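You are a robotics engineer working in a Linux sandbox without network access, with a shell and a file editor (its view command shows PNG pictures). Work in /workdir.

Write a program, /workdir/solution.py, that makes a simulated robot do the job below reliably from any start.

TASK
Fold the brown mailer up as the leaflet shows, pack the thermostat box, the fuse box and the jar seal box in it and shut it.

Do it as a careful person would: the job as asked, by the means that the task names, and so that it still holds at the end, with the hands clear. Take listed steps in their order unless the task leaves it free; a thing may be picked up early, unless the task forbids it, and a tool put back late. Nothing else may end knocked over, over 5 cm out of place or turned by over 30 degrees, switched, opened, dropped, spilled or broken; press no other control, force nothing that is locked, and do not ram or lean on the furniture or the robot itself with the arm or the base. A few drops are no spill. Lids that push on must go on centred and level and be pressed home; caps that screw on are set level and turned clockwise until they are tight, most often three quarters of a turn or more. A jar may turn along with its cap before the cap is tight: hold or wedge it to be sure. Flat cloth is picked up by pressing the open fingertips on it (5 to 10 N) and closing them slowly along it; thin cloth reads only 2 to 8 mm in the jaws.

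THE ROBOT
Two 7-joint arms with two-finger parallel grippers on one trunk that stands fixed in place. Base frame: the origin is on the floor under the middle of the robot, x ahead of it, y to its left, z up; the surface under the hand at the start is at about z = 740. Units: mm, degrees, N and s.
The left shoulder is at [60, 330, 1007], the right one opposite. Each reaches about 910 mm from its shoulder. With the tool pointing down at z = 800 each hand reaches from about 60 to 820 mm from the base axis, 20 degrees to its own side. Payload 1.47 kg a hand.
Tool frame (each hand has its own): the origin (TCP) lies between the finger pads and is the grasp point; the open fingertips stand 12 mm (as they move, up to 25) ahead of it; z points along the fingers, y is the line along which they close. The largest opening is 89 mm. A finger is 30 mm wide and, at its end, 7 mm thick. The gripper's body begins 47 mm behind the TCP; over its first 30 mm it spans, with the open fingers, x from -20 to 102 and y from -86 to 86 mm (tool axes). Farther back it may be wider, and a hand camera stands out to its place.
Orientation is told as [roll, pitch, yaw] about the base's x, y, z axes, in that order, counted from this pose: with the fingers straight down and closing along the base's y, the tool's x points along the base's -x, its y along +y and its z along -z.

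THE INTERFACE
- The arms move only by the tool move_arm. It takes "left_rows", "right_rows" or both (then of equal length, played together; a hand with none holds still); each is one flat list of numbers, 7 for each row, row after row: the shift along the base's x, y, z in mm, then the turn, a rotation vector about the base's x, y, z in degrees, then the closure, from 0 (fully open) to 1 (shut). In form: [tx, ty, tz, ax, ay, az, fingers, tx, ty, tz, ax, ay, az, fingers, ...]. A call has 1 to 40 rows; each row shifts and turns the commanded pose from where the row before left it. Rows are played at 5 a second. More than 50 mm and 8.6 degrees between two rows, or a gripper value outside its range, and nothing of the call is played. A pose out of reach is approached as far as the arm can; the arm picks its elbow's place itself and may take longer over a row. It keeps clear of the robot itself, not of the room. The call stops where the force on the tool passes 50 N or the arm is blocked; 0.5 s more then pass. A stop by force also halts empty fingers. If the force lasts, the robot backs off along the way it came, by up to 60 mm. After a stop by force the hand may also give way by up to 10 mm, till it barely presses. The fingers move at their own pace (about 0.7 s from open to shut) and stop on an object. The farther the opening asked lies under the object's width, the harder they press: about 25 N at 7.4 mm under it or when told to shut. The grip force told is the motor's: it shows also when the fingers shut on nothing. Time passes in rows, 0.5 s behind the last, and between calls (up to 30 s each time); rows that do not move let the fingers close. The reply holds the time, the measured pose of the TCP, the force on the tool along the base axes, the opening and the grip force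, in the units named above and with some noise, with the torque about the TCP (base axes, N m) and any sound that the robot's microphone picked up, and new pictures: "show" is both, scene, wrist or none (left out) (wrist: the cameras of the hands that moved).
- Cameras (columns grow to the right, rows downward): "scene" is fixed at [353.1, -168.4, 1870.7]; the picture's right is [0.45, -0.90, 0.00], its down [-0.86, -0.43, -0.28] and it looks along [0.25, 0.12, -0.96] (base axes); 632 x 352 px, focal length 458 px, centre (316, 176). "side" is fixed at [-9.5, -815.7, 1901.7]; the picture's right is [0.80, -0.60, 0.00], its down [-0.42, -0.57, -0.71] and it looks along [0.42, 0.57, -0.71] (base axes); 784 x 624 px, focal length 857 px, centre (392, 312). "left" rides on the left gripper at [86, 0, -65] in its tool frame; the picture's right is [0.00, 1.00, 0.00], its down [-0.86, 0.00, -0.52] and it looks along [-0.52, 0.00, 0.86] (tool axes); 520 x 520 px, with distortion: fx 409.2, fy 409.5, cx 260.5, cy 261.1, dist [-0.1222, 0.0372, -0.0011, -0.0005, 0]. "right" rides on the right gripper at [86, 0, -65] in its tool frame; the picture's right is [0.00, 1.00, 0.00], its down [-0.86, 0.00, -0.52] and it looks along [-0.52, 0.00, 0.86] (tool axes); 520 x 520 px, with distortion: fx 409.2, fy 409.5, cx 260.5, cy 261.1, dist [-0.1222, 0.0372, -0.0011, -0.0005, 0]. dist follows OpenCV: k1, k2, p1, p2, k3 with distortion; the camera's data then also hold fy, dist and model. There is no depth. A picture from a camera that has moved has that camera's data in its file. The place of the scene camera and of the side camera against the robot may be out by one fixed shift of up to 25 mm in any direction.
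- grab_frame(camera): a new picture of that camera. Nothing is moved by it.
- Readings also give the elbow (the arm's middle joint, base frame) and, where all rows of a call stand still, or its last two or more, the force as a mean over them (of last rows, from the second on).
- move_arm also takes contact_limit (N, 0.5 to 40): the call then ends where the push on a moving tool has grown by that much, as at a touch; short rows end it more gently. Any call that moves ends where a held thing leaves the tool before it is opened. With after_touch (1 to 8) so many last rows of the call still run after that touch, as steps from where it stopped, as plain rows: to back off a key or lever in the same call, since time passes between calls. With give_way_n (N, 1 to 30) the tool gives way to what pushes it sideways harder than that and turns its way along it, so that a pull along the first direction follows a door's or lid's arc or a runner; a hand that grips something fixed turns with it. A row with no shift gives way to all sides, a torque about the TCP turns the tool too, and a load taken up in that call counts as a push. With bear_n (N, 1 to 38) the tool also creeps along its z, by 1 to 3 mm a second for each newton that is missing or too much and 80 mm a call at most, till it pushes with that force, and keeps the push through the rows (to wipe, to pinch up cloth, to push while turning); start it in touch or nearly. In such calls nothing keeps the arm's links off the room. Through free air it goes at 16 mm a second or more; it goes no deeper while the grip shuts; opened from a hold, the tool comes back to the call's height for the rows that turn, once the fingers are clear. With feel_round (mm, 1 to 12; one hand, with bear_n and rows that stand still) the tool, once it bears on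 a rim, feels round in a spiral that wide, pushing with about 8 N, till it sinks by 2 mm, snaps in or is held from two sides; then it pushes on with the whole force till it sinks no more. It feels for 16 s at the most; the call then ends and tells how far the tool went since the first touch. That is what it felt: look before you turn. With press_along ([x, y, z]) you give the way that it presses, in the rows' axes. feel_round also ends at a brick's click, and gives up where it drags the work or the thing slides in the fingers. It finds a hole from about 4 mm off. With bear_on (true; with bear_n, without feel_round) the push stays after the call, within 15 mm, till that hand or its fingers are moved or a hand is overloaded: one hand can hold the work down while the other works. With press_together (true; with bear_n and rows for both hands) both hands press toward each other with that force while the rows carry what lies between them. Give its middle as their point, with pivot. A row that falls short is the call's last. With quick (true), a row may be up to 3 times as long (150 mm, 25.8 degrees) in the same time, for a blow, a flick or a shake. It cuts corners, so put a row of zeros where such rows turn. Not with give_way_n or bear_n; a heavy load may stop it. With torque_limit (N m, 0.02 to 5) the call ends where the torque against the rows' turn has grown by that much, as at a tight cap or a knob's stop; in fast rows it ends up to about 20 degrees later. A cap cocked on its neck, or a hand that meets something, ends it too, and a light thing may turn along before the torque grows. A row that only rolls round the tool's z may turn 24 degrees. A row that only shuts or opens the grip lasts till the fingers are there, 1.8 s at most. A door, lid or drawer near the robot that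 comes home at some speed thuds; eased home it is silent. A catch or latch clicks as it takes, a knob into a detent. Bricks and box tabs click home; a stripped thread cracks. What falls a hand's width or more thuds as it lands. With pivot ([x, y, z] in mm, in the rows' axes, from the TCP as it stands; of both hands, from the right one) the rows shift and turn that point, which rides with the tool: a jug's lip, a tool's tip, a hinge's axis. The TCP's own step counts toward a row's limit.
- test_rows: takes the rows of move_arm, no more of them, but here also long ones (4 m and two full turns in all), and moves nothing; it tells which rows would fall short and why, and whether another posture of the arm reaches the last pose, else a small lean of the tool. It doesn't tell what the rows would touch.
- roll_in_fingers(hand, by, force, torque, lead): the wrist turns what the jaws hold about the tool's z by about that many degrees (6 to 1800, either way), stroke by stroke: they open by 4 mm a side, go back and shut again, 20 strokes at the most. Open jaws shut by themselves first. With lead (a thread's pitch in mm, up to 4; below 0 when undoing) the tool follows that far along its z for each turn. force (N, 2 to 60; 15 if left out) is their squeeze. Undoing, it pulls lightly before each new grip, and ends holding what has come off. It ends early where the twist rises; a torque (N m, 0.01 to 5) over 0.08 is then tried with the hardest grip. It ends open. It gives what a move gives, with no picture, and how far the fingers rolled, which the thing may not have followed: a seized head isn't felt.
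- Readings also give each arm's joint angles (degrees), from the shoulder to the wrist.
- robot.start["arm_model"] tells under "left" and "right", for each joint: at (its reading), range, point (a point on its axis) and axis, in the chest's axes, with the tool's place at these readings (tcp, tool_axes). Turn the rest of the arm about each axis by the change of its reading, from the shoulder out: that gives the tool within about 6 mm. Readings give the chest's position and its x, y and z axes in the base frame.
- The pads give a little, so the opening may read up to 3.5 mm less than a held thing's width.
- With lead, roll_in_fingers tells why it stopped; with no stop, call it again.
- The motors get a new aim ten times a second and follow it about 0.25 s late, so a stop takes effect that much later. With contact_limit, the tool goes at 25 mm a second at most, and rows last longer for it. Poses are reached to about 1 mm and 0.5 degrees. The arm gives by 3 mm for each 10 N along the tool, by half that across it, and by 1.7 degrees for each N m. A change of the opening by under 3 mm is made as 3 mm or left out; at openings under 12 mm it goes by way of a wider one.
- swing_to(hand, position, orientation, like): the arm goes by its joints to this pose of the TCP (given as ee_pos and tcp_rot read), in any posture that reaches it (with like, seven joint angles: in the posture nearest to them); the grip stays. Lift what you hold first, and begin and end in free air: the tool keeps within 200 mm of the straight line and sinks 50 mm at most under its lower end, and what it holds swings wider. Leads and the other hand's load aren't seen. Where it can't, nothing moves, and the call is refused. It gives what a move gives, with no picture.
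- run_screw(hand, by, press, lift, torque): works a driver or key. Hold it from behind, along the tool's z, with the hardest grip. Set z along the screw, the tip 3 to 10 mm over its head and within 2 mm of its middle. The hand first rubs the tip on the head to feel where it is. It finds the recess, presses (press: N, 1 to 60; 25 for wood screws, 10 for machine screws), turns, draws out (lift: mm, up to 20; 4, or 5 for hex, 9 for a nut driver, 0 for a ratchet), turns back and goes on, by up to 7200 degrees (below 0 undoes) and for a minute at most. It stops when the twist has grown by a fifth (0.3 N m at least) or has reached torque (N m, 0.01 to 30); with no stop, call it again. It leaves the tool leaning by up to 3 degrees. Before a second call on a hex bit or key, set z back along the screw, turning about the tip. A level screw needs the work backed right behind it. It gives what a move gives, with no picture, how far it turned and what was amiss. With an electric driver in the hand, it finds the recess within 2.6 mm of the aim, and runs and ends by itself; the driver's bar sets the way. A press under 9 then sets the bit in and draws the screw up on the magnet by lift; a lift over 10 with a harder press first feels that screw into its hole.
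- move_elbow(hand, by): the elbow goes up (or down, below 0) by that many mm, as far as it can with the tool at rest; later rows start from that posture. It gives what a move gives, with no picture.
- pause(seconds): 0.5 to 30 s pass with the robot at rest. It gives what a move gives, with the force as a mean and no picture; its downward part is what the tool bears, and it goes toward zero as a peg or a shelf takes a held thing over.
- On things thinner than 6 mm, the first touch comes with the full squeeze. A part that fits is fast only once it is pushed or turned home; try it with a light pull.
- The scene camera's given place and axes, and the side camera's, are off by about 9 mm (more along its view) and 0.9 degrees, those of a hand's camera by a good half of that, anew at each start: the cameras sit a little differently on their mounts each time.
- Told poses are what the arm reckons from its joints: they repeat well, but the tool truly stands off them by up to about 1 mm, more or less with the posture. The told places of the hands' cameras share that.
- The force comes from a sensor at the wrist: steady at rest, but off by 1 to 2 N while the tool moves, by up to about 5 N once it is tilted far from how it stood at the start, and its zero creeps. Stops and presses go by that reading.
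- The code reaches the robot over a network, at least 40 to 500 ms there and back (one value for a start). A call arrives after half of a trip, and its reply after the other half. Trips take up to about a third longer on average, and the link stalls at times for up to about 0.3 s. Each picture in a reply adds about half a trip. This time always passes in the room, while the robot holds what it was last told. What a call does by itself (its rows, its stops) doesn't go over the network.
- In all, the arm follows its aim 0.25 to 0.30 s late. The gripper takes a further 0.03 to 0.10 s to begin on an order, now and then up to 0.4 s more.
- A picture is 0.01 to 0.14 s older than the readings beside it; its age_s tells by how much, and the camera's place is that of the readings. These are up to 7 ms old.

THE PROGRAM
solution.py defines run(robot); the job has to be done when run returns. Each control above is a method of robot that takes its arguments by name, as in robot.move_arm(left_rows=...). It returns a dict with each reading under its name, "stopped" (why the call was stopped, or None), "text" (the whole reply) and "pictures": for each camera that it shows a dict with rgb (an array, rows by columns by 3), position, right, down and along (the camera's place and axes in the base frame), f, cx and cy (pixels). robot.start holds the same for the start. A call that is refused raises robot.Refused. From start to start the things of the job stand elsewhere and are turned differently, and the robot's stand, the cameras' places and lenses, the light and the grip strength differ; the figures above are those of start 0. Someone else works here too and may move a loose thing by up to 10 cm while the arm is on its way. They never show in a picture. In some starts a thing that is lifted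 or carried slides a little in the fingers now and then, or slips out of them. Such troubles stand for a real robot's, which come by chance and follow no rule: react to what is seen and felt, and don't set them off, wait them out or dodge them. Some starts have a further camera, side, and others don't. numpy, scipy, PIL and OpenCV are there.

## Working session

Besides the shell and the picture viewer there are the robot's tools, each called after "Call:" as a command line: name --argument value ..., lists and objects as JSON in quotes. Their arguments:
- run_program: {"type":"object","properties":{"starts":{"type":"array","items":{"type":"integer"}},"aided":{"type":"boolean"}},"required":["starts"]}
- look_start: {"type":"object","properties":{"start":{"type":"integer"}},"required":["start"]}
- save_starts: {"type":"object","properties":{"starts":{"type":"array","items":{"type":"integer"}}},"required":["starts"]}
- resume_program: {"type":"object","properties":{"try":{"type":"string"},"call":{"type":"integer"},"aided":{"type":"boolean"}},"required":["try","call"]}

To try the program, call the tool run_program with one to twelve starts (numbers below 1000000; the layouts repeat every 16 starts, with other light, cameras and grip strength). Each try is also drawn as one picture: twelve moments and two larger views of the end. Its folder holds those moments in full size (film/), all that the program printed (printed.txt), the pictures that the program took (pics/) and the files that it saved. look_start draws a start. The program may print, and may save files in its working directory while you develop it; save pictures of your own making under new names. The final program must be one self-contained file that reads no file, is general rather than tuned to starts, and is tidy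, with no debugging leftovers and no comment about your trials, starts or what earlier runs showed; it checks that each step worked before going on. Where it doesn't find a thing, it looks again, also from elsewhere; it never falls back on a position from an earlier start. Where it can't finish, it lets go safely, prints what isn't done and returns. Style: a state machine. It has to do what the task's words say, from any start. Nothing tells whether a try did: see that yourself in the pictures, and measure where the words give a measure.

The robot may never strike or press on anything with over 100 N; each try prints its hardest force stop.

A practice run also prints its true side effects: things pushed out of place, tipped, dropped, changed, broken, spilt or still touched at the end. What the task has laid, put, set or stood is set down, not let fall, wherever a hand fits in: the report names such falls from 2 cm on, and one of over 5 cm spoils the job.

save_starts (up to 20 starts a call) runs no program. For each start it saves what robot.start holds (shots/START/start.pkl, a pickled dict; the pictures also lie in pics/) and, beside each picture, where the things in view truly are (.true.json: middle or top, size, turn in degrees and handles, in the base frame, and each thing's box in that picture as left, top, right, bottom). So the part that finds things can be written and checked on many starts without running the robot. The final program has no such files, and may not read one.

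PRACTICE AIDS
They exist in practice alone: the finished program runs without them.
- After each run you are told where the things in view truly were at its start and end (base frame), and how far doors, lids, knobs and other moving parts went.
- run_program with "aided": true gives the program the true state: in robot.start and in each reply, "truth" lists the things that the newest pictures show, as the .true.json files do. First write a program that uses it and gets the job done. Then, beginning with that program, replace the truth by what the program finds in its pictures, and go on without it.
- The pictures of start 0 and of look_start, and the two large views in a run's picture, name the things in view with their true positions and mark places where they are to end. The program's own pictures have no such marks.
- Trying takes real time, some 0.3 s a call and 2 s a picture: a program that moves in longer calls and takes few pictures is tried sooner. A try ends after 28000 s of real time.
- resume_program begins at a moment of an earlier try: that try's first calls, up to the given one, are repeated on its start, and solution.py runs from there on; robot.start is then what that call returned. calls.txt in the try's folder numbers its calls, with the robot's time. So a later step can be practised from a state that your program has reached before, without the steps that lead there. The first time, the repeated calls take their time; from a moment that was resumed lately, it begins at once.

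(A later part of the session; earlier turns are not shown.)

Call:
run_program --starts '[0,1,3,4,6,11,12,13]' --aided true

```text
start 0: the program crashed; ended at 3 s after 2 calls; force stops 0; side effects: none; picture: runs/048_start0/film.png
truly, at the start (base frame, mm): brown mailer middle [551.0, 137.0, 741.0], turned -112.0 degrees; thermostat box middle [724.0, -325.0, 758.0], turned -130.0 degrees; brown mailer inside top [555.0, 135.0, 743.0], turned -112.0 degrees; fuse box middle [663.0, -273.0, 758.0], turned -130.0 degrees; jar seal box middle [602.0, -222.0, 758.0], turned -130.0 degrees; brown mailer front wall middle [480.0, 166.0, 741.0], turned to 0.0 degrees (shut 90.0, open 0.0); brown mailer right front ear middle [438.0, 63.0, 741.0], turned to -0.0 degrees (shut 90.0, open 0.0); brown mailer left front ear middle [523.0, 268.0, 741.0], turned to -0.0 degrees (shut 90.0, open 0.0); brown mailer right outer wall middle [505.0, 23.0, 741.0], turned to -0.0 degrees (shut 90.0, open 0.0); brown mailer right wall top middle [493.0, -7.0, 741.0], turned to -0.0 degrees (shut 90.0, open 0.0); brown mailer left outer wall middle [598.0, 250.0, 741.0], turned to -0.0 degrees (shut 90.0, open 0.0); brown mailer back wall middle [624.0, 107.0, 741.0], turned to -0.0 degrees (shut 90.0, open 0.0); brown mailer right inner wall middle [481.0, -36.0, 741.0], turned to -0.0 degrees (shut 90.0, open 0.0); brown mailer left wall top middle [610.0, 280.0, 741.0], turned to -0.0 degrees (shut 90.0, open 0.0); brown mailer right back ear middle [580.0, 5.0, 741.0], turned to 0.0 degrees (shut 90.0, open 0.0); brown mailer left back ear middle [664.0, 210.0, 741.0], turned to 0.0 degrees (shut 90.0, open 0.0)
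truly, at the end (base frame, mm): brown mailer middle [551.0, 137.0, 741.0], turned -112.0 degrees; thermostat box middle [724.0, -325.0, 758.0], turned -130.0 degrees; brown mailer inside top [555.0, 135.0, 743.0], turned -112.0 degrees; fuse box middle [663.0, -273.0, 758.0], turned -130.0 degrees; jar seal box middle [602.0, -222.0, 758.0], turned -130.0 degrees; brown mailer front wall middle [480.0, 166.0, 741.0], turned to 0.0 degrees (shut 90.0, open 0.0); brown mailer left front ear middle [523.0, 268.0, 741.0], turned to -0.0 degrees (shut 90.0, open 0.0); brown mailer right front ear middle [438.0, 63.0, 741.0], turned to -0.0 degrees (shut 90.0, open 0.0); brown mailer left outer wall middle [598.0, 250.0, 741.0], turned to -0.0 degrees (shut 90.0, open 0.0); brown mailer back wall middle [624.0, 107.0, 741.0], turned to -0.0 degrees (shut 90.0, open 0.0); brown mailer right outer wall middle [505.0, 23.0, 741.0], turned to -0.0 degrees (shut 90.0, open 0.0); brown mailer left wall top middle [610.0, 280.0, 741.0], turned to -0.0 degrees (shut 90.0, open 0.0); brown mailer left back ear middle [664.0, 210.0, 741.0], turned to 0.0 degrees (shut 90.0, open 0.0); brown mailer right wall top middle [493.0, -7.0, 741.0], turned to -0.0 degrees (shut 90.0, open 0.0); brown mailer right back ear middle [580.0, 5.0, 741.0], turned to 0.0 degrees (shut 90.0, open 0.0); brown mailer left inner wall middle [622.0, 309.0, 741.0], turned to -0.0 degrees (shut 90.0, open 0.0)
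truly, parts that move: brown mailer front wall turns from 90 (shut) to 0 (open) degrees: 0 at the start, 0 to 0 on the way, 0 at the end; brown mailer right front ear turns from 90 (shut) to 0 (open) degrees: -0 at the start, -0 to -0 on the way, -0 at the end; brown mailer left front ear turns from 90 (shut) to 0 (open) degrees: -0 at the start, -0 to -0 on the way, -0 at the end; brown mailer right outer wall turns from 90 (shut) to 0 (open) degrees: -0 at the start, -0 to -0 on the way, -0 at the end; brown mailer right wall top turns from 90 (shut) to 0 (open) degrees: -0 at the start, -0 to -0 on the way, -0 at the end; brown mailer left outer wall turns from 90 (shut) to 0 (open) degrees: -0 at the start, -0 to -0 on the way, -0 at the end; brown mailer back wall turns from 90 (shut) to 0 (open) degrees: -0 at the start, -0 to -0 on the way, -0 at the end; brown mailer right inner wall turns from 90 (shut) to 0 (open) degrees: -0 at the start, -0 to -0 on the way, -0 at the end
Traceback (most recent call last):
  File "solution.py", line 987, in run
    print(h.name,yaw,p.tip,robot.grab_frame(camera=h.name)['time_s'],h.reading('joint angles'))
                           ~~~~~~~~~~~~~~~~~~~~~~~~~~~~~~~^^^^^^^^^^
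KeyError: 'time_s'

start 1: the program crashed; ended at 3 s after 2 calls; force stops 0; side effects: none; picture: runs/048_start1/film.png
truly, at the start (base frame, mm): brown mailer middle [603.0, 178.0, 741.0], turned -85.0 degrees; thermostat box middle [866.0, -160.0, 758.0], turned -98.0 degrees; brown mailer inside top [607.0, 178.0, 743.0], turned -85.0 degrees; fuse box middle [787.0, -149.0, 758.0], turned -98.0 degrees; jar seal box middle [708.0, -138.0, 758.0], turned -98.0 degrees; brown mailer front wall middle [526.0, 172.0, 741.0], turned to 0.0 degrees (shut 90.0, open 0.0); brown mailer left front ear middle [518.0, 282.0, 741.0], turned to -0.0 degrees (shut 90.0, open 0.0); machine base middle [701.0, -700.0, 763.0], turned -90.0 degrees; yellow plug middle [630.0, -516.0, 746.0], turned 90.0 degrees; brown mailer right front ear middle [536.0, 61.0, 741.0], turned to -0.0 degrees (shut 90.0, open 0.0); brown mailer left outer wall middle [594.0, 300.0, 741.0], turned to -0.0 degrees (shut 90.0, open 0.0); yellow plug middle [630.0, -474.0, 746.0], turned 90.0 degrees; red plug middle [630.0, -884.0, 746.0], turned 90.0 degrees; brown mailer left wall top middle [591.0, 332.0, 741.0], turned to -0.0 degrees (shut 90.0, open 0.0); brown mailer left inner wall middle [588.0, 363.0, 741.0], turned to -0.0 degrees (shut 90.0, open 0.0); blue plug middle [630.0, -431.0, 746.0], turned 90.0 degrees
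truly, at the end (base frame, mm): brown mailer middle [603.0, 178.0, 741.0], turned -85.0 degrees; thermostat box middle [866.0, -160.0, 758.0], turned -98.0 degrees; brown mailer inside top [607.0, 178.0, 743.0], turned -85.0 degrees; fuse box middle [787.0, -149.0, 758.0], turned -98.0 degrees; jar seal box middle [708.0, -138.0, 758.0], turned -98.0 degrees; brown mailer left front ear middle [518.0, 282.0, 741.0], turned to -0.0 degrees (shut 90.0, open 0.0); brown mailer front wall middle [526.0, 172.0, 741.0], turned to 0.0 degrees (shut 90.0, open 0.0); brown mailer left outer wall middle [594.0, 300.0, 741.0], turned to -0.0 degrees (shut 90.0, open 0.0); brown mailer left wall top middle [591.0, 332.0, 741.0], turned to -0.0 degrees (shut 90.0, open 0.0); brown mailer left inner wall middle [588.0, 363.0, 741.0], turned to -0.0 degrees (shut 90.0, open 0.0); brown mailer left back ear middle [671.0, 295.0, 741.0], turned to 0.0 degrees (shut 90.0, open 0.0); brown mailer back wall middle [681.0, 184.0, 741.0], turned to -0.0 degrees (shut 90.0, open 0.0); brown mailer right front ear middle [536.0, 61.0, 741.0], turned to -0.0 degrees (shut 90.0, open 0.0); brown mailer right outer wall middle [613.0, 56.0, 741.0], turned to -0.0 degrees (shut 90.0, open 0.0); brown mailer right wall top middle [616.0, 23.0, 741.0], turned to -0.0 degrees (shut 90.0, open 0.0); brown mailer right back ear middle [688.0, 73.0, 741.0], turned to 0.0 degrees (shut 90.0, open 0.0)
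truly, parts that move: brown mailer front wall turns from 90 (shut) to 0 (open) degrees: 0 at the start, 0 to 0 on the way, 0 at the end; brown mailer left front ear turns from 90 (shut) to 0 (open) degrees: -0 at the start, -0 to -0 on the way, -0 at the end; brown mailer right front ear turns from 90 (shut) to 0 (open) degrees: -0 at the start, -0 to -0 on the way, -0 at the end; brown mailer left outer wall turns from 90 (shut) to 0 (open) degrees: -0 at the start, -0 to -0 on the way, -0 at the end; brown mailer left wall top turns from 90 (shut) to 0 (open) degrees: -0 at the start, -0 to -0 on the way, -0 at the end; brown mailer left inner wall turns from 90 (shut) to 0 (open) degrees: -0 at the start, -0 to -0 on the way, -0 at the end; brown mailer left back ear turns from 90 (shut) to 0 (open) degrees: 0 at the start, 0 to 0 on the way, 0 at the end; brown mailer back wall turns from 90 (shut) to 0 (open) degrees: -0 at the start, -0 to -0 on the way, -0 at the end
Traceback (most recent call last):
  File "solution.py", line 987, in run
    print(h.name,yaw,p.tip,robot.grab_frame(camera=h.name)['time_s'],h.reading('joint angles'))
                           ~~~~~~~~~~~~~~~~~~~~~~~~~~~~~~~^^^^^^^^^^
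KeyError: 'time_s'

start 3: the program crashed; ended at 3 s after 2 calls; force stops 0; side effects: none; picture: runs/048_start3/film.png
truly, at the start (base frame, mm): brown mailer middle [650.0, 200.0, 741.0], turned -94.0 degrees; thermostat box middle [742.0, -243.0, 758.0], turned -155.0 degrees; brown mailer inside top [654.0, 199.0, 743.0], turned -94.0 degrees; fuse box middle [708.0, -170.0, 758.0], turned -155.0 degrees; jar seal box middle [674.0, -98.0, 758.0], turned -155.0 degrees; brown mailer front wall middle [572.0, 206.0, 741.0], turned to 0.0 degrees (shut 90.0, open 0.0); brown mailer right front ear middle [565.0, 95.0, 741.0], turned to -0.0 degrees (shut 90.0, open 0.0); brown mailer left front ear middle [582.0, 316.0, 741.0], turned to -0.0 degrees (shut 90.0, open 0.0); brown mailer right outer wall middle [640.0, 77.0, 741.0], turned to -0.0 degrees (shut 90.0, open 0.0); brown mailer right wall top middle [637.0, 45.0, 741.0], turned to -0.0 degrees (shut 90.0, open 0.0); brown mailer right inner wall middle [635.0, 14.0, 741.0], turned to -0.0 degrees (shut 90.0, open 0.0); brown mailer left outer wall middle [659.0, 322.0, 741.0], turned to -0.0 degrees (shut 90.0, open 0.0); brown mailer left wall top middle [662.0, 354.0, 741.0], turned to -0.0 degrees (shut 90.0, open 0.0); brown mailer back wall middle [728.0, 193.0, 741.0], turned to -0.0 degrees (shut 90.0, open 0.0); brown mailer right back ear middle [717.0, 83.0, 741.0], turned to 0.0 degrees (shut 90.0, open 0.0); brown mailer left inner wall middle [664.0, 385.0, 741.0], turned to -0.0 degrees (shut 90.0, open 0.0)
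truly, at the end (base frame, mm): brown mailer middle [650.0, 200.0, 741.0], turned -94.0 degrees; thermostat box middle [742.0, -243.0, 758.0], turned -155.0 degrees; brown mailer inside top [654.0, 199.0, 743.0], turned -94.0 degrees; fuse box middle [708.0, -170.0, 758.0], turned -155.0 degrees; jar seal box middle [674.0, -98.0, 758.0], turned -155.0 degrees; brown mailer front wall middle [572.0, 206.0, 741.0], turned to 0.0 degrees (shut 90.0, open 0.0); brown mailer left front ear middle [582.0, 316.0, 741.0], turned to -0.0 degrees (shut 90.0, open 0.0); brown mailer left outer wall middle [659.0, 322.0, 741.0], turned to -0.0 degrees (shut 90.0, open 0.0); brown mailer left wall top middle [662.0, 354.0, 741.0], turned to -0.0 degrees (shut 90.0, open 0.0); brown mailer right front ear middle [565.0, 95.0, 741.0], turned to -0.0 degrees (shut 90.0, open 0.0); brown mailer back wall middle [728.0, 193.0, 741.0], turned to -0.0 degrees (shut 90.0, open 0.0); brown mailer left back ear middle [735.0, 304.0, 741.0], turned to 0.0 degrees (shut 90.0, open 0.0); brown mailer left inner wall middle [664.0, 385.0, 741.0], turned to -0.0 degrees (shut 90.0, open 0.0); brown mailer right outer wall middle [640.0, 77.0, 741.0], turned to -0.0 degrees (shut 90.0, open 0.0); brown mailer right wall top middle [637.0, 45.0, 741.0], turned to -0.0 degrees (shut 90.0, open 0.0); brown mailer right back ear middle [717.0, 83.0, 741.0], turned to 0.0 degrees (shut 90.0, open 0.0)
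truly, parts that move: brown mailer front wall turns from 90 (shut) to 0 (open) degrees: 0 at the start, 0 to 0 on the way, 0 at the end; brown mailer right front ear turns from 90 (shut) to 0 (open) degrees: -0 at the start, -0 to -0 on the way, -0 at the end; brown mailer left front ear turns from 90 (shut) to 0 (open) degrees: -0 at the start, -0 to -0 on the way, -0 at the end; brown mailer right outer wall turns from 90 (shut) to 0 (open) degrees: -0 at the start, -0 to -0 on the way, -0 at the end; brown mailer right wall top turns from 90 (shut) to 0 (open) degrees: -0 at the start, -0 to -0 on the way, -0 at the end; brown mailer right inner wall turns from 90 (shut) to 0 (open) degrees: -0 at the start, -0 to -0 on the way, -0 at the end; brown mailer left outer wall turns from 90 (shut) to 0 (open) degrees: -0 at the start, -0 to -0 on the way, -0 at the end; brown mailer left wall top turns from 90 (shut) to 0 (open) degrees: -0 at the start, -0 to -0 on the way, -0 at the end
Traceback (most recent call last):
  File "solution.py", line 987, in run
    print(h.name,yaw,p.tip,robot.grab_frame(camera=h.name)['time_s'],h.reading('joint angles'))
                           ~~~~~~~~~~~~~~~~~~~~~~~~~~~~~~~^^^^^^^^^^
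KeyError: 'time_s'

start 4: the program crashed; ended at 3 s after 2 calls; force stops 0; side effects: none; picture: runs/048_start4/film.png
truly, at the start (base frame, mm): brown mailer middle [573.0, 161.0, 741.0], turned -99.0 degrees; thermostat box middle [598.0, -121.0, 758.0], turned 101.0 degrees; brown mailer inside top [577.0, 160.0, 743.0], turned -99.0 degrees; fuse box middle [677.0, -105.0, 758.0], turned 101.0 degrees; jar seal box middle [755.0, -89.0, 758.0], turned 101.0 degrees; brown mailer right inner wall middle [543.0, -23.0, 741.0], turned to -0.0 degrees (shut 90.0, open 0.0); brown mailer right wall top middle [548.0, 8.0, 741.0], turned to -0.0 degrees (shut 90.0, open 0.0); brown mailer right front ear middle [480.0, 63.0, 741.0], turned to -0.0 degrees (shut 90.0, open 0.0); brown mailer right outer wall middle [553.0, 40.0, 741.0], turned to -0.0 degrees (shut 90.0, open 0.0); brown mailer front wall middle [496.0, 173.0, 741.0], turned to 0.0 degrees (shut 90.0, open 0.0); brown mailer left front ear middle [515.0, 282.0, 741.0], turned to -0.0 degrees (shut 90.0, open 0.0); spares order board middle [682.0, -104.0, 745.0], turned 101.0 degrees; brown mailer right back ear middle [631.0, 39.0, 741.0], turned to 0.0 degrees (shut 90.0, open 0.0); brown mailer left outer wall middle [592.0, 282.0, 741.0], turned to -0.0 degrees (shut 90.0, open 0.0); brown mailer left wall top middle [597.0, 314.0, 741.0], turned to -0.0 degrees (shut 90.0, open 0.0); brown mailer left inner wall middle [602.0, 345.0, 741.0], turned to -0.0 degrees (shut 90.0, open 0.0)
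truly, at the end (base frame, mm): brown mailer middle [573.0, 161.0, 741.0], turned -99.0 degrees; thermostat box middle [598.0, -121.0, 758.0], turned 101.0 degrees; brown mailer inside top [577.0, 160.0, 743.0], turned -99.0 degrees; fuse box middle [677.0, -105.0, 758.0], turned 101.0 degrees; jar seal box middle [755.0, -89.0, 758.0], turned 101.0 degrees; brown mailer front wall middle [496.0, 173.0, 741.0], turned to 0.0 degrees (shut 90.0, open 0.0); brown mailer left front ear middle [515.0, 282.0, 741.0], turned to -0.0 degrees (shut 90.0, open 0.0); brown mailer left outer wall middle [592.0, 282.0, 741.0], turned to -0.0 degrees (shut 90.0, open 0.0); brown mailer left wall top middle [597.0, 314.0, 741.0], turned to -0.0 degrees (shut 90.0, open 0.0); brown mailer right front ear middle [480.0, 63.0, 741.0], turned to -0.0 degrees (shut 90.0, open 0.0); brown mailer back wall middle [650.0, 148.0, 741.0], turned to -0.0 degrees (shut 90.0, open 0.0); brown mailer left back ear middle [666.0, 258.0, 741.0], turned to 0.0 degrees (shut 90.0, open 0.0); brown mailer left inner wall middle [602.0, 345.0, 741.0], turned to -0.0 degrees (shut 90.0, open 0.0); brown mailer right outer wall middle [553.0, 40.0, 741.0], turned to -0.0 degrees (shut 90.0, open 0.0); brown mailer right wall top middle [548.0, 8.0, 741.0], turned to -0.0 degrees (shut 90.0, open 0.0); brown mailer right back ear middle [631.0, 39.0, 741.0], turned to 0.0 degrees (shut 90.0, open 0.0)
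truly, parts that move: brown mailer right inner wall turns from 90 (shut) to 0 (open) degrees: -0 at the start, -0 to -0 on the way, -0 at the end; brown mailer right wall top turns from 90 (shut) to 0 (open) degrees: -0 at the start, -0 to -0 on the way, -0 at the end; brown mailer right front ear turns from 90 (shut) to 0 (open) degrees: -0 at the start, -0 to -0 on the way, -0 at the end; brown mailer right outer wall turns from 90 (shut) to 0 (open) degrees: -0 at the start, -0 to -0 on the way, -0 at the end; brown mailer front wall turns from 90 (shut) to 0 (open) degrees: 0 at the start, 0 to 0 on the way, 0 at the end; brown mailer left front ear turns from 90 (shut) to 0 (open) degrees: -0 at the start, -0 to -0 on the way, -0 at the end; brown mailer right back ear turns from 90 (shut) to 0 (open) degrees: 0 at the start, 0 to 0 on the way, 0 at the end; brown mailer left outer wall turns from 90 (shut) to 0 (open) degrees: -0 at the start, -0 to -0 on the way, -0 at the end
Traceback (most recent call last):
  File "solution.py", line 987, in run
    print(h.name,yaw,p.tip,robot.grab_frame(camera=h.name)['time_s'],h.reading('joint angles'))
                           ~~~~~~~~~~~~~~~~~~~~~~~~~~~~~~~^^^^^^^^^^
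KeyError: 'time_s'

start 6: the program crashed; ended at 3 s after 2 calls; force stops 0; side effects: none; picture: runs/048_start6/film.png
truly, at the start (base frame, mm): brown mailer middle [574.0, 190.0, 741.0], turned -65.0 degrees; thermostat box middle [534.0, -219.0, 758.0], turned 122.0 degrees; brown mailer inside top [577.0, 191.0, 743.0], turned -65.0 degrees; fuse box middle [602.0, -176.0, 758.0], turned 122.0 degrees; jar seal box middle [670.0, -134.0, 758.0], turned 122.0 degrees; brown mailer left front ear middle [458.0, 258.0, 741.0], turned to -0.0 degrees (shut 90.0, open 0.0); brown mailer front wall middle [503.0, 157.0, 741.0], turned to 0.0 degrees (shut 90.0, open 0.0); spares order board middle [606.0, -174.0, 745.0], turned 122.0 degrees; brown mailer left outer wall middle [522.0, 301.0, 741.0], turned to -0.0 degrees (shut 90.0, open 0.0); brown mailer left wall top middle [509.0, 330.0, 741.0], turned to -0.0 degrees (shut 90.0, open 0.0); brown mailer left inner wall middle [495.0, 359.0, 741.0], turned to -0.0 degrees (shut 90.0, open 0.0); brown mailer left back ear middle [596.0, 323.0, 741.0], turned to 0.0 degrees (shut 90.0, open 0.0); brown mailer right front ear middle [551.0, 57.0, 741.0], turned to -0.0 degrees (shut 90.0, open 0.0); brown mailer back wall middle [645.0, 223.0, 741.0], turned to -0.0 degrees (shut 90.0, open 0.0); brown mailer right outer wall middle [626.0, 79.0, 741.0], turned to -0.0 degrees (shut 90.0, open 0.0); brown mailer right inner wall middle [653.0, 21.0, 741.0], turned to -0.0 degrees (shut 90.0, open 0.0)
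truly, at the end (base frame, mm): brown mailer middle [574.0, 190.0, 741.0], turned -65.0 degrees; thermostat box middle [534.0, -219.0, 758.0], turned 122.0 degrees; brown mailer inside top [577.0, 191.0, 743.0], turned -65.0 degrees; fuse box middle [602.0, -176.0, 758.0], turned 122.0 degrees; jar seal box middle [670.0, -134.0, 758.0], turned 122.0 degrees; brown mailer left front ear middle [458.0, 258.0, 741.0], turned to -0.0 degrees (shut 90.0, open 0.0); brown mailer left outer wall middle [522.0, 301.0, 741.0], turned to -0.0 degrees (shut 90.0, open 0.0); brown mailer left wall top middle [509.0, 330.0, 741.0], turned to -0.0 degrees (shut 90.0, open 0.0); brown mailer front wall middle [503.0, 157.0, 741.0], turned to 0.0 degrees (shut 90.0, open 0.0); brown mailer left inner wall middle [495.0, 359.0, 741.0], turned to -0.0 degrees (shut 90.0, open 0.0); brown mailer left back ear middle [596.0, 323.0, 741.0], turned to 0.0 degrees (shut 90.0, open 0.0); brown mailer back wall middle [645.0, 223.0, 741.0], turned to -0.0 degrees (shut 90.0, open 0.0); brown mailer right front ear middle [551.0, 57.0, 741.0], turned to -0.0 degrees (shut 90.0, open 0.0); brown mailer left lid wing middle [670.0, 348.0, 741.0], turned to 0.0 degrees (shut 90.0, open 0.0); brown mailer right outer wall middle [626.0, 79.0, 741.0], turned to -0.0 degrees (shut 90.0, open 0.0); brown mailer lid middle [714.0, 255.0, 741.0], turned to -0.0 degrees (shut 90.0, open 0.0)
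truly, parts that move: brown mailer left front ear turns from 90 (shut) to 0 (open) degrees: -0 at the start, -0 to -0 on the way, -0 at the end; brown mailer front wall turns from 90 (shut) to 0 (open) degrees: 0 at the start, 0 to 0 on the way, 0 at the end; brown mailer left outer wall turns from 90 (shut) to 0 (open) degrees: -0 at the start, -0 to -0 on the way, -0 at the end; brown mailer left wall top turns from 90 (shut) to 0 (open) degrees: -0 at the start, -0 to -0 on the way, -0 at the end; brown mailer left inner wall turns from 90 (shut) to 0 (open) degrees: -0 at the start, -0 to -0 on the way, -0 at the end; brown mailer left back ear turns from 90 (shut) to 0 (open) degrees: 0 at the start, 0 to 0 on the way, 0 at the end; brown mailer right front ear turns from 90 (shut) to 0 (open) degrees: -0 at the start, -0 to -0 on the way, -0 at the end; brown mailer back wall turns from 90 (shut) to 0 (open) degrees: -0 at the start, -0 to -0 on the way, -0 at the end
Traceback (most recent call last):
  File "solution.py", line 987, in run
    print(h.name,yaw,p.tip,robot.grab_frame(camera=h.name)['time_s'],h.reading('joint angles'))
                           ~~~~~~~~~~~~~~~~~~~~~~~~~~~~~~~^^^^^^^^^^
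KeyError: 'time_s'

start 11: the program crashed; ended at 3 s after 2 calls; force stops 0; side effects: none; picture: runs/048_start11/film.png
truly, at the start (base frame, mm): brown mailer middle [570.0, 276.0, 741.0], turned -52.0 degrees; thermostat box middle [720.0, -125.0, 758.0], turned -104.0 degrees; brown mailer inside top [573.0, 279.0, 743.0], turned -52.0 degrees; fuse box middle [643.0, -105.0, 758.0], turned -104.0 degrees; jar seal box middle [565.0, -86.0, 758.0], turned -104.0 degrees; brown mailer left front ear middle [441.0, 316.0, 741.0], turned to -0.0 degrees (shut 90.0, open 0.0); brown mailer front wall middle [509.0, 228.0, 741.0], turned to 0.0 degrees (shut 90.0, open 0.0); brown mailer left outer wall middle [494.0, 372.0, 741.0], turned to -0.0 degrees (shut 90.0, open 0.0); brown mailer left wall top middle [474.0, 397.0, 741.0], turned to -0.0 degrees (shut 90.0, open 0.0); brown mailer right front ear middle [580.0, 142.0, 741.0], turned to -0.0 degrees (shut 90.0, open 0.0); brown mailer left inner wall middle [454.0, 422.0, 741.0], turned to -0.0 degrees (shut 90.0, open 0.0); brown mailer left back ear middle [561.0, 411.0, 741.0], turned to 0.0 degrees (shut 90.0, open 0.0); brown mailer back wall middle [631.0, 325.0, 741.0], turned to -0.0 degrees (shut 90.0, open 0.0); brown mailer right outer wall middle [646.0, 180.0, 741.0], turned to -0.0 degrees (shut 90.0, open 0.0); brown mailer right wall top middle [667.0, 155.0, 741.0], turned to -0.0 degrees (shut 90.0, open 0.0); brown mailer right back ear middle [699.0, 237.0, 741.0], turned to 0.0 degrees (shut 90.0, open 0.0)
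truly, at the end (base frame, mm): brown mailer middle [570.0, 276.0, 741.0], turned -52.0 degrees; thermostat box middle [720.0, -125.0, 758.0], turned -104.0 degrees; brown mailer inside top [573.0, 279.0, 743.0], turned -52.0 degrees; fuse box middle [643.0, -105.0, 758.0], turned -104.0 degrees; jar seal box middle [565.0, -86.0, 758.0], turned -104.0 degrees; brown mailer left front ear middle [441.0, 316.0, 741.0], turned to -0.0 degrees (shut 90.0, open 0.0); brown mailer left outer wall middle [494.0, 372.0, 741.0], turned to -0.0 degrees (shut 90.0, open 0.0); brown mailer left wall top middle [474.0, 397.0, 741.0], turned to -0.0 degrees (shut 90.0, open 0.0); brown mailer left inner wall middle [454.0, 422.0, 741.0], turned to -0.0 degrees (shut 90.0, open 0.0); brown mailer front wall middle [509.0, 228.0, 741.0], turned to 0.0 degrees (shut 90.0, open 0.0); brown mailer left back ear middle [561.0, 411.0, 741.0], turned to 0.0 degrees (shut 90.0, open 0.0); brown mailer back wall middle [631.0, 325.0, 741.0], turned to -0.0 degrees (shut 90.0, open 0.0); brown mailer left lid wing middle [627.0, 453.0, 741.0], turned to 0.0 degrees (shut 90.0, open 0.0); brown mailer right front ear middle [580.0, 142.0, 741.0], turned to -0.0 degrees (shut 90.0, open 0.0); brown mailer lid middle [691.0, 372.0, 741.0], turned to -0.0 degrees (shut 90.0, open 0.0); brown mailer right outer wall middle [646.0, 180.0, 741.0], turned to -0.0 degrees (shut 90.0, open 0.0)
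truly, parts that move: brown mailer left front ear turns from 90 (shut) to 0 (open) degrees: -0 at the start, -0 to -0 on the way, -0 at the end; brown mailer front wall turns from 90 (shut) to 0 (open) degrees: 0 at the start, 0 to 0 on the way, 0 at the end; brown mailer left outer wall turns from 90 (shut) to 0 (open) degrees: -0 at the start, -0 to -0 on the way, -0 at the end; brown mailer left wall top turns from 90 (shut) to 0 (open) degrees: -0 at the start, -0 to -0 on the way, -0 at the end; brown mailer right front ear turns from 90 (shut) to 0 (open) degrees: -0 at the start, -0 to -0 on the way, -0 at the end; brown mailer left inner wall turns from 90 (shut) to 0 (open) degrees: -0 at the start, -0 to -0 on the way, -0 at the end; brown mailer left back ear turns from 90 (shut) to 0 (open) degrees: 0 at the start, 0 to 0 on the way, 0 at the end; brown mailer back wall turns from 90 (shut) to 0 (open) degrees: -0 at the start, -0 to -0 on the way, -0 at the end
Traceback (most recent call last):
  File "solution.py", line 987, in run
    print(h.name,yaw,p.tip,robot.grab_frame(camera=h.name)['time_s'],h.reading('joint angles'))
                           ~~~~~~~~~~~~~~~~~~~~~~~~~~~~~~~^^^^^^^^^^
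KeyError: 'time_s'

start 12: the program crashed; ended at 3 s after 2 calls; force stops 0; side effects: none; picture: runs/048_start12/film.png
truly, at the start (base frame, mm): brown mailer middle [536.0, 133.0, 741.0], turned -89.0 degrees; thermostat box middle [552.0, -220.0, 758.0], turned 2.0 degrees; brown mailer inside top [540.0, 133.0, 743.0], turned -89.0 degrees; fuse box middle [554.0, -299.0, 758.0], turned 2.0 degrees; jar seal box middle [556.0, -379.0, 758.0], turned 2.0 degrees; brown mailer front wall middle [458.0, 131.0, 741.0], turned to -0.0 degrees (shut 90.0, open 0.0); brown mailer right front ear middle [461.0, 20.0, 741.0], turned to -0.0 degrees (shut 90.0, open 0.0); brown mailer right outer wall middle [538.0, 10.0, 741.0], turned to -0.0 degrees (shut 90.0, open 0.0); brown mailer right wall top middle [539.0, -22.0, 741.0], turned to -0.0 degrees (shut 90.0, open 0.0); brown mailer left front ear middle [457.0, 242.0, 741.0], turned to -0.0 degrees (shut 90.0, open 0.0); spares order board middle [554.0, -304.0, 745.0], turned 2.0 degrees; brown mailer right inner wall middle [539.0, -54.0, 741.0], turned to 0.0 degrees (shut 90.0, open 0.0); brown mailer back wall middle [614.0, 134.0, 741.0], turned to -0.0 degrees (shut 90.0, open 0.0); brown mailer right back ear middle [614.0, 23.0, 741.0], turned to 0.0 degrees (shut 90.0, open 0.0); brown mailer left outer wall middle [534.0, 255.0, 741.0], turned to -0.0 degrees (shut 90.0, open 0.0); brown mailer left wall top middle [533.0, 287.0, 741.0], turned to -0.0 degrees (shut 90.0, open 0.0)
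truly, at the end (base frame, mm): brown mailer middle [536.0, 133.0, 741.0], turned -89.0 degrees; thermostat box middle [552.0, -220.0, 758.0], turned 2.0 degrees; brown mailer inside top [540.0, 133.0, 743.0], turned -89.0 degrees; fuse box middle [554.0, -299.0, 758.0], turned 2.0 degrees; jar seal box middle [556.0, -379.0, 758.0], turned 2.0 degrees; brown mailer left front ear middle [457.0, 242.0, 741.0], turned to -0.0 degrees (shut 90.0, open 0.0); brown mailer front wall middle [458.0, 131.0, 741.0], turned to -0.0 degrees (shut 90.0, open 0.0); brown mailer left outer wall middle [534.0, 255.0, 741.0], turned to -0.0 degrees (shut 90.0, open 0.0); brown mailer left wall top middle [533.0, 287.0, 741.0], turned to -0.0 degrees (shut 90.0, open 0.0); brown mailer left inner wall middle [533.0, 319.0, 741.0], turned to -0.0 degrees (shut 90.0, open 0.0); brown mailer left back ear middle [610.0, 245.0, 741.0], turned to 0.0 degrees (shut 90.0, open 0.0); brown mailer back wall middle [614.0, 134.0, 741.0], turned to -0.0 degrees (shut 90.0, open 0.0); brown mailer right front ear middle [461.0, 20.0, 741.0], turned to -0.0 degrees (shut 90.0, open 0.0); brown mailer right outer wall middle [538.0, 10.0, 741.0], turned to -0.0 degrees (shut 90.0, open 0.0); brown mailer right back ear middle [614.0, 23.0, 741.0], turned to 0.0 degrees (shut 90.0, open 0.0); brown mailer right wall top middle [539.0, -22.0, 741.0], turned to -0.0 degrees (shut 90.0, open 0.0)
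truly, parts that move: brown mailer front wall turns from 90 (shut) to 0 (open) degrees: -0 at the start, -0 to -0 on the way, -0 at the end; brown mailer right front ear turns from 90 (shut) to 0 (open) degrees: -0 at the start, -0 to -0 on the way, -0 at the end; brown mailer right outer wall turns from 90 (shut) to 0 (open) degrees: -0 at the start, -0 to -0 on the way, -0 at the end; brown mailer right wall top turns from 90 (shut) to 0 (open) degrees: -0 at the start, -0 to -0 on the way, -0 at the end; brown mailer left front ear turns from 90 (shut) to 0 (open) degrees: -0 at the start, -0 to -0 on the way, -0 at the end; brown mailer right inner wall turns from 90 (shut) to 0 (open) degrees: 0 at the start, 0 to 0 on the way, 0 at the end; brown mailer back wall turns from 90 (shut) to 0 (open) degrees: -0 at the start, -0 to -0 on the way, -0 at the end; brown mailer right back ear turns from 90 (shut) to 0 (open) degrees: 0 at the start, 0 to 0 on the way, 0 at the end
Traceback (most recent call last):
  File "solution.py", line 987, in run
    print(h.name,yaw,p.tip,robot.grab_frame(camera=h.name)['time_s'],h.reading('joint angles'))
                           ~~~~~~~~~~~~~~~~~~~~~~~~~~~~~~~^^^^^^^^^^
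KeyError: 'time_s'

start 13: the program crashed; ended at 3 s after 2 calls; force stops 0; side effects: none; picture: runs/048_start13/film.png
truly, at the start (base frame, mm): brown mailer middle [655.0, 239.0, 741.0], turned -91.0 degrees; thermostat box middle [724.0, -70.0, 758.0], turned -7.0 degrees; brown mailer inside top [659.0, 239.0, 743.0], turned -91.0 degrees; fuse box middle [715.0, -150.0, 758.0], turned -7.0 degrees; jar seal box middle [706.0, -229.0, 758.0], turned -7.0 degrees; brown mailer front wall middle [577.0, 241.0, 741.0], turned to 0.0 degrees (shut 90.0, open 0.0); brown mailer right front ear middle [575.0, 130.0, 741.0], turned to -0.0 degrees (shut 90.0, open 0.0); brown mailer left front ear middle [581.0, 352.0, 741.0], turned to -0.0 degrees (shut 90.0, open 0.0); brown mailer right outer wall middle [652.0, 117.0, 741.0], turned to -0.0 degrees (shut 90.0, open 0.0); brown mailer right wall top middle [651.0, 84.0, 741.0], turned to -0.0 degrees (shut 90.0, open 0.0); brown mailer left outer wall middle [658.0, 362.0, 741.0], turned to -0.0 degrees (shut 90.0, open 0.0); brown mailer right inner wall middle [650.0, 53.0, 741.0], turned to -0.0 degrees (shut 90.0, open 0.0); brown mailer left wall top middle [659.0, 394.0, 741.0], turned to -0.0 degrees (shut 90.0, open 0.0); brown mailer back wall middle [733.0, 237.0, 741.0], turned to -0.0 degrees (shut 90.0, open 0.0); yellow plug middle [680.0, -566.0, 746.0], turned 90.0 degrees; brown mailer right back ear middle [728.0, 126.0, 741.0], turned to 0.0 degrees (shut 90.0, open 0.0)
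truly, at the end (base frame, mm): brown mailer middle [655.0, 239.0, 741.0], turned -91.0 degrees; thermostat box middle [724.0, -70.0, 758.0], turned -7.0 degrees; brown mailer inside top [659.0, 239.0, 743.0], turned -91.0 degrees; fuse box middle [715.0, -150.0, 758.0], turned -7.0 degrees; jar seal box middle [706.0, -229.0, 758.0], turned -7.0 degrees; brown mailer front wall middle [577.0, 241.0, 741.0], turned to 0.0 degrees (shut 90.0, open 0.0); brown mailer left front ear middle [581.0, 352.0, 741.0], turned to -0.0 degrees (shut 90.0, open 0.0); brown mailer left outer wall middle [658.0, 362.0, 741.0], turned to -0.0 degrees (shut 90.0, open 0.0); brown mailer left wall top middle [659.0, 394.0, 741.0], turned to -0.0 degrees (shut 90.0, open 0.0); brown mailer right front ear middle [575.0, 130.0, 741.0], turned to -0.0 degrees (shut 90.0, open 0.0); brown mailer back wall middle [733.0, 237.0, 741.0], turned to -0.0 degrees (shut 90.0, open 0.0); brown mailer left back ear middle [734.0, 348.0, 741.0], turned to 0.0 degrees (shut 90.0, open 0.0); brown mailer left inner wall middle [659.0, 425.0, 741.0], turned to -0.0 degrees (shut 90.0, open 0.0); brown mailer right outer wall middle [652.0, 117.0, 741.0], turned to -0.0 degrees (shut 90.0, open 0.0); brown mailer right wall top middle [651.0, 84.0, 741.0], turned to -0.0 degrees (shut 90.0, open 0.0); brown mailer right back ear middle [728.0, 126.0, 741.0], turned to 0.0 degrees (shut 90.0, open 0.0)
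truly, parts that move: brown mailer front wall turns from 90 (shut) to 0 (open) degrees: 0 at the start, 0 to 0 on the way, 0 at the end; brown mailer right front ear turns from 90 (shut) to 0 (open) degrees: -0 at the start, -0 to -0 on the way, -0 at the end; brown mailer left front ear turns from 90 (shut) to 0 (open) degrees: -0 at the start, -0 to -0 on the way, -0 at the end; brown mailer right outer wall turns from 90 (shut) to 0 (open) degrees: -0 at the start, -0 to -0 on the way, -0 at the end; brown mailer right wall top turns from 90 (shut) to 0 (open) degrees: -0 at the start, -0 to -0 on the way, -0 at the end; brown mailer left outer wall turns from 90 (shut) to 0 (open) degrees: -0 at the start, -0 to -0 on the way, -0 at the end; brown mailer right inner wall turns from 90 (shut) to 0 (open) degrees: -0 at the start, -0 to -0 on the way, -0 at the end; brown mailer left wall top turns from 90 (shut) to 0 (open) degrees: -0 at the start, -0 to -0 on the way, -0 at the end
Traceback (most recent call last):
  File "solution.py", line 987, in run
    print(h.name,yaw,p.tip,robot.grab_frame(camera=h.name)['time_s'],h.reading('joint angles'))
                           ~~~~~~~~~~~~~~~~~~~~~~~~~~~~~~~^^^^^^^^^^
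KeyError: 'time_s'
```

```bash
cd /workdir; sed -i "s/robot.grab_frame(camera=h.name)\['time_s'\]/list(robot.grab_frame(camera=h.name))/" solution.py; grep -n "grab_frame" solution.py
```

```text
948:            try: r=s.rig.robot.grab_frame(camera=c)
949:            except s.rig.robot.Refused: s.cams=('scene',); r=s.rig.robot.grab_frame(camera='scene')
987:            print(h.name,yaw,p.tip,list(robot.grab_frame(camera=h.name)),h.reading('joint angles'))
994:            print('board',p.tip,list(robot.grab_frame(camera=h.name)),h.reading('joint angles'))
996:    robot.grab_frame(camera='scene')
```

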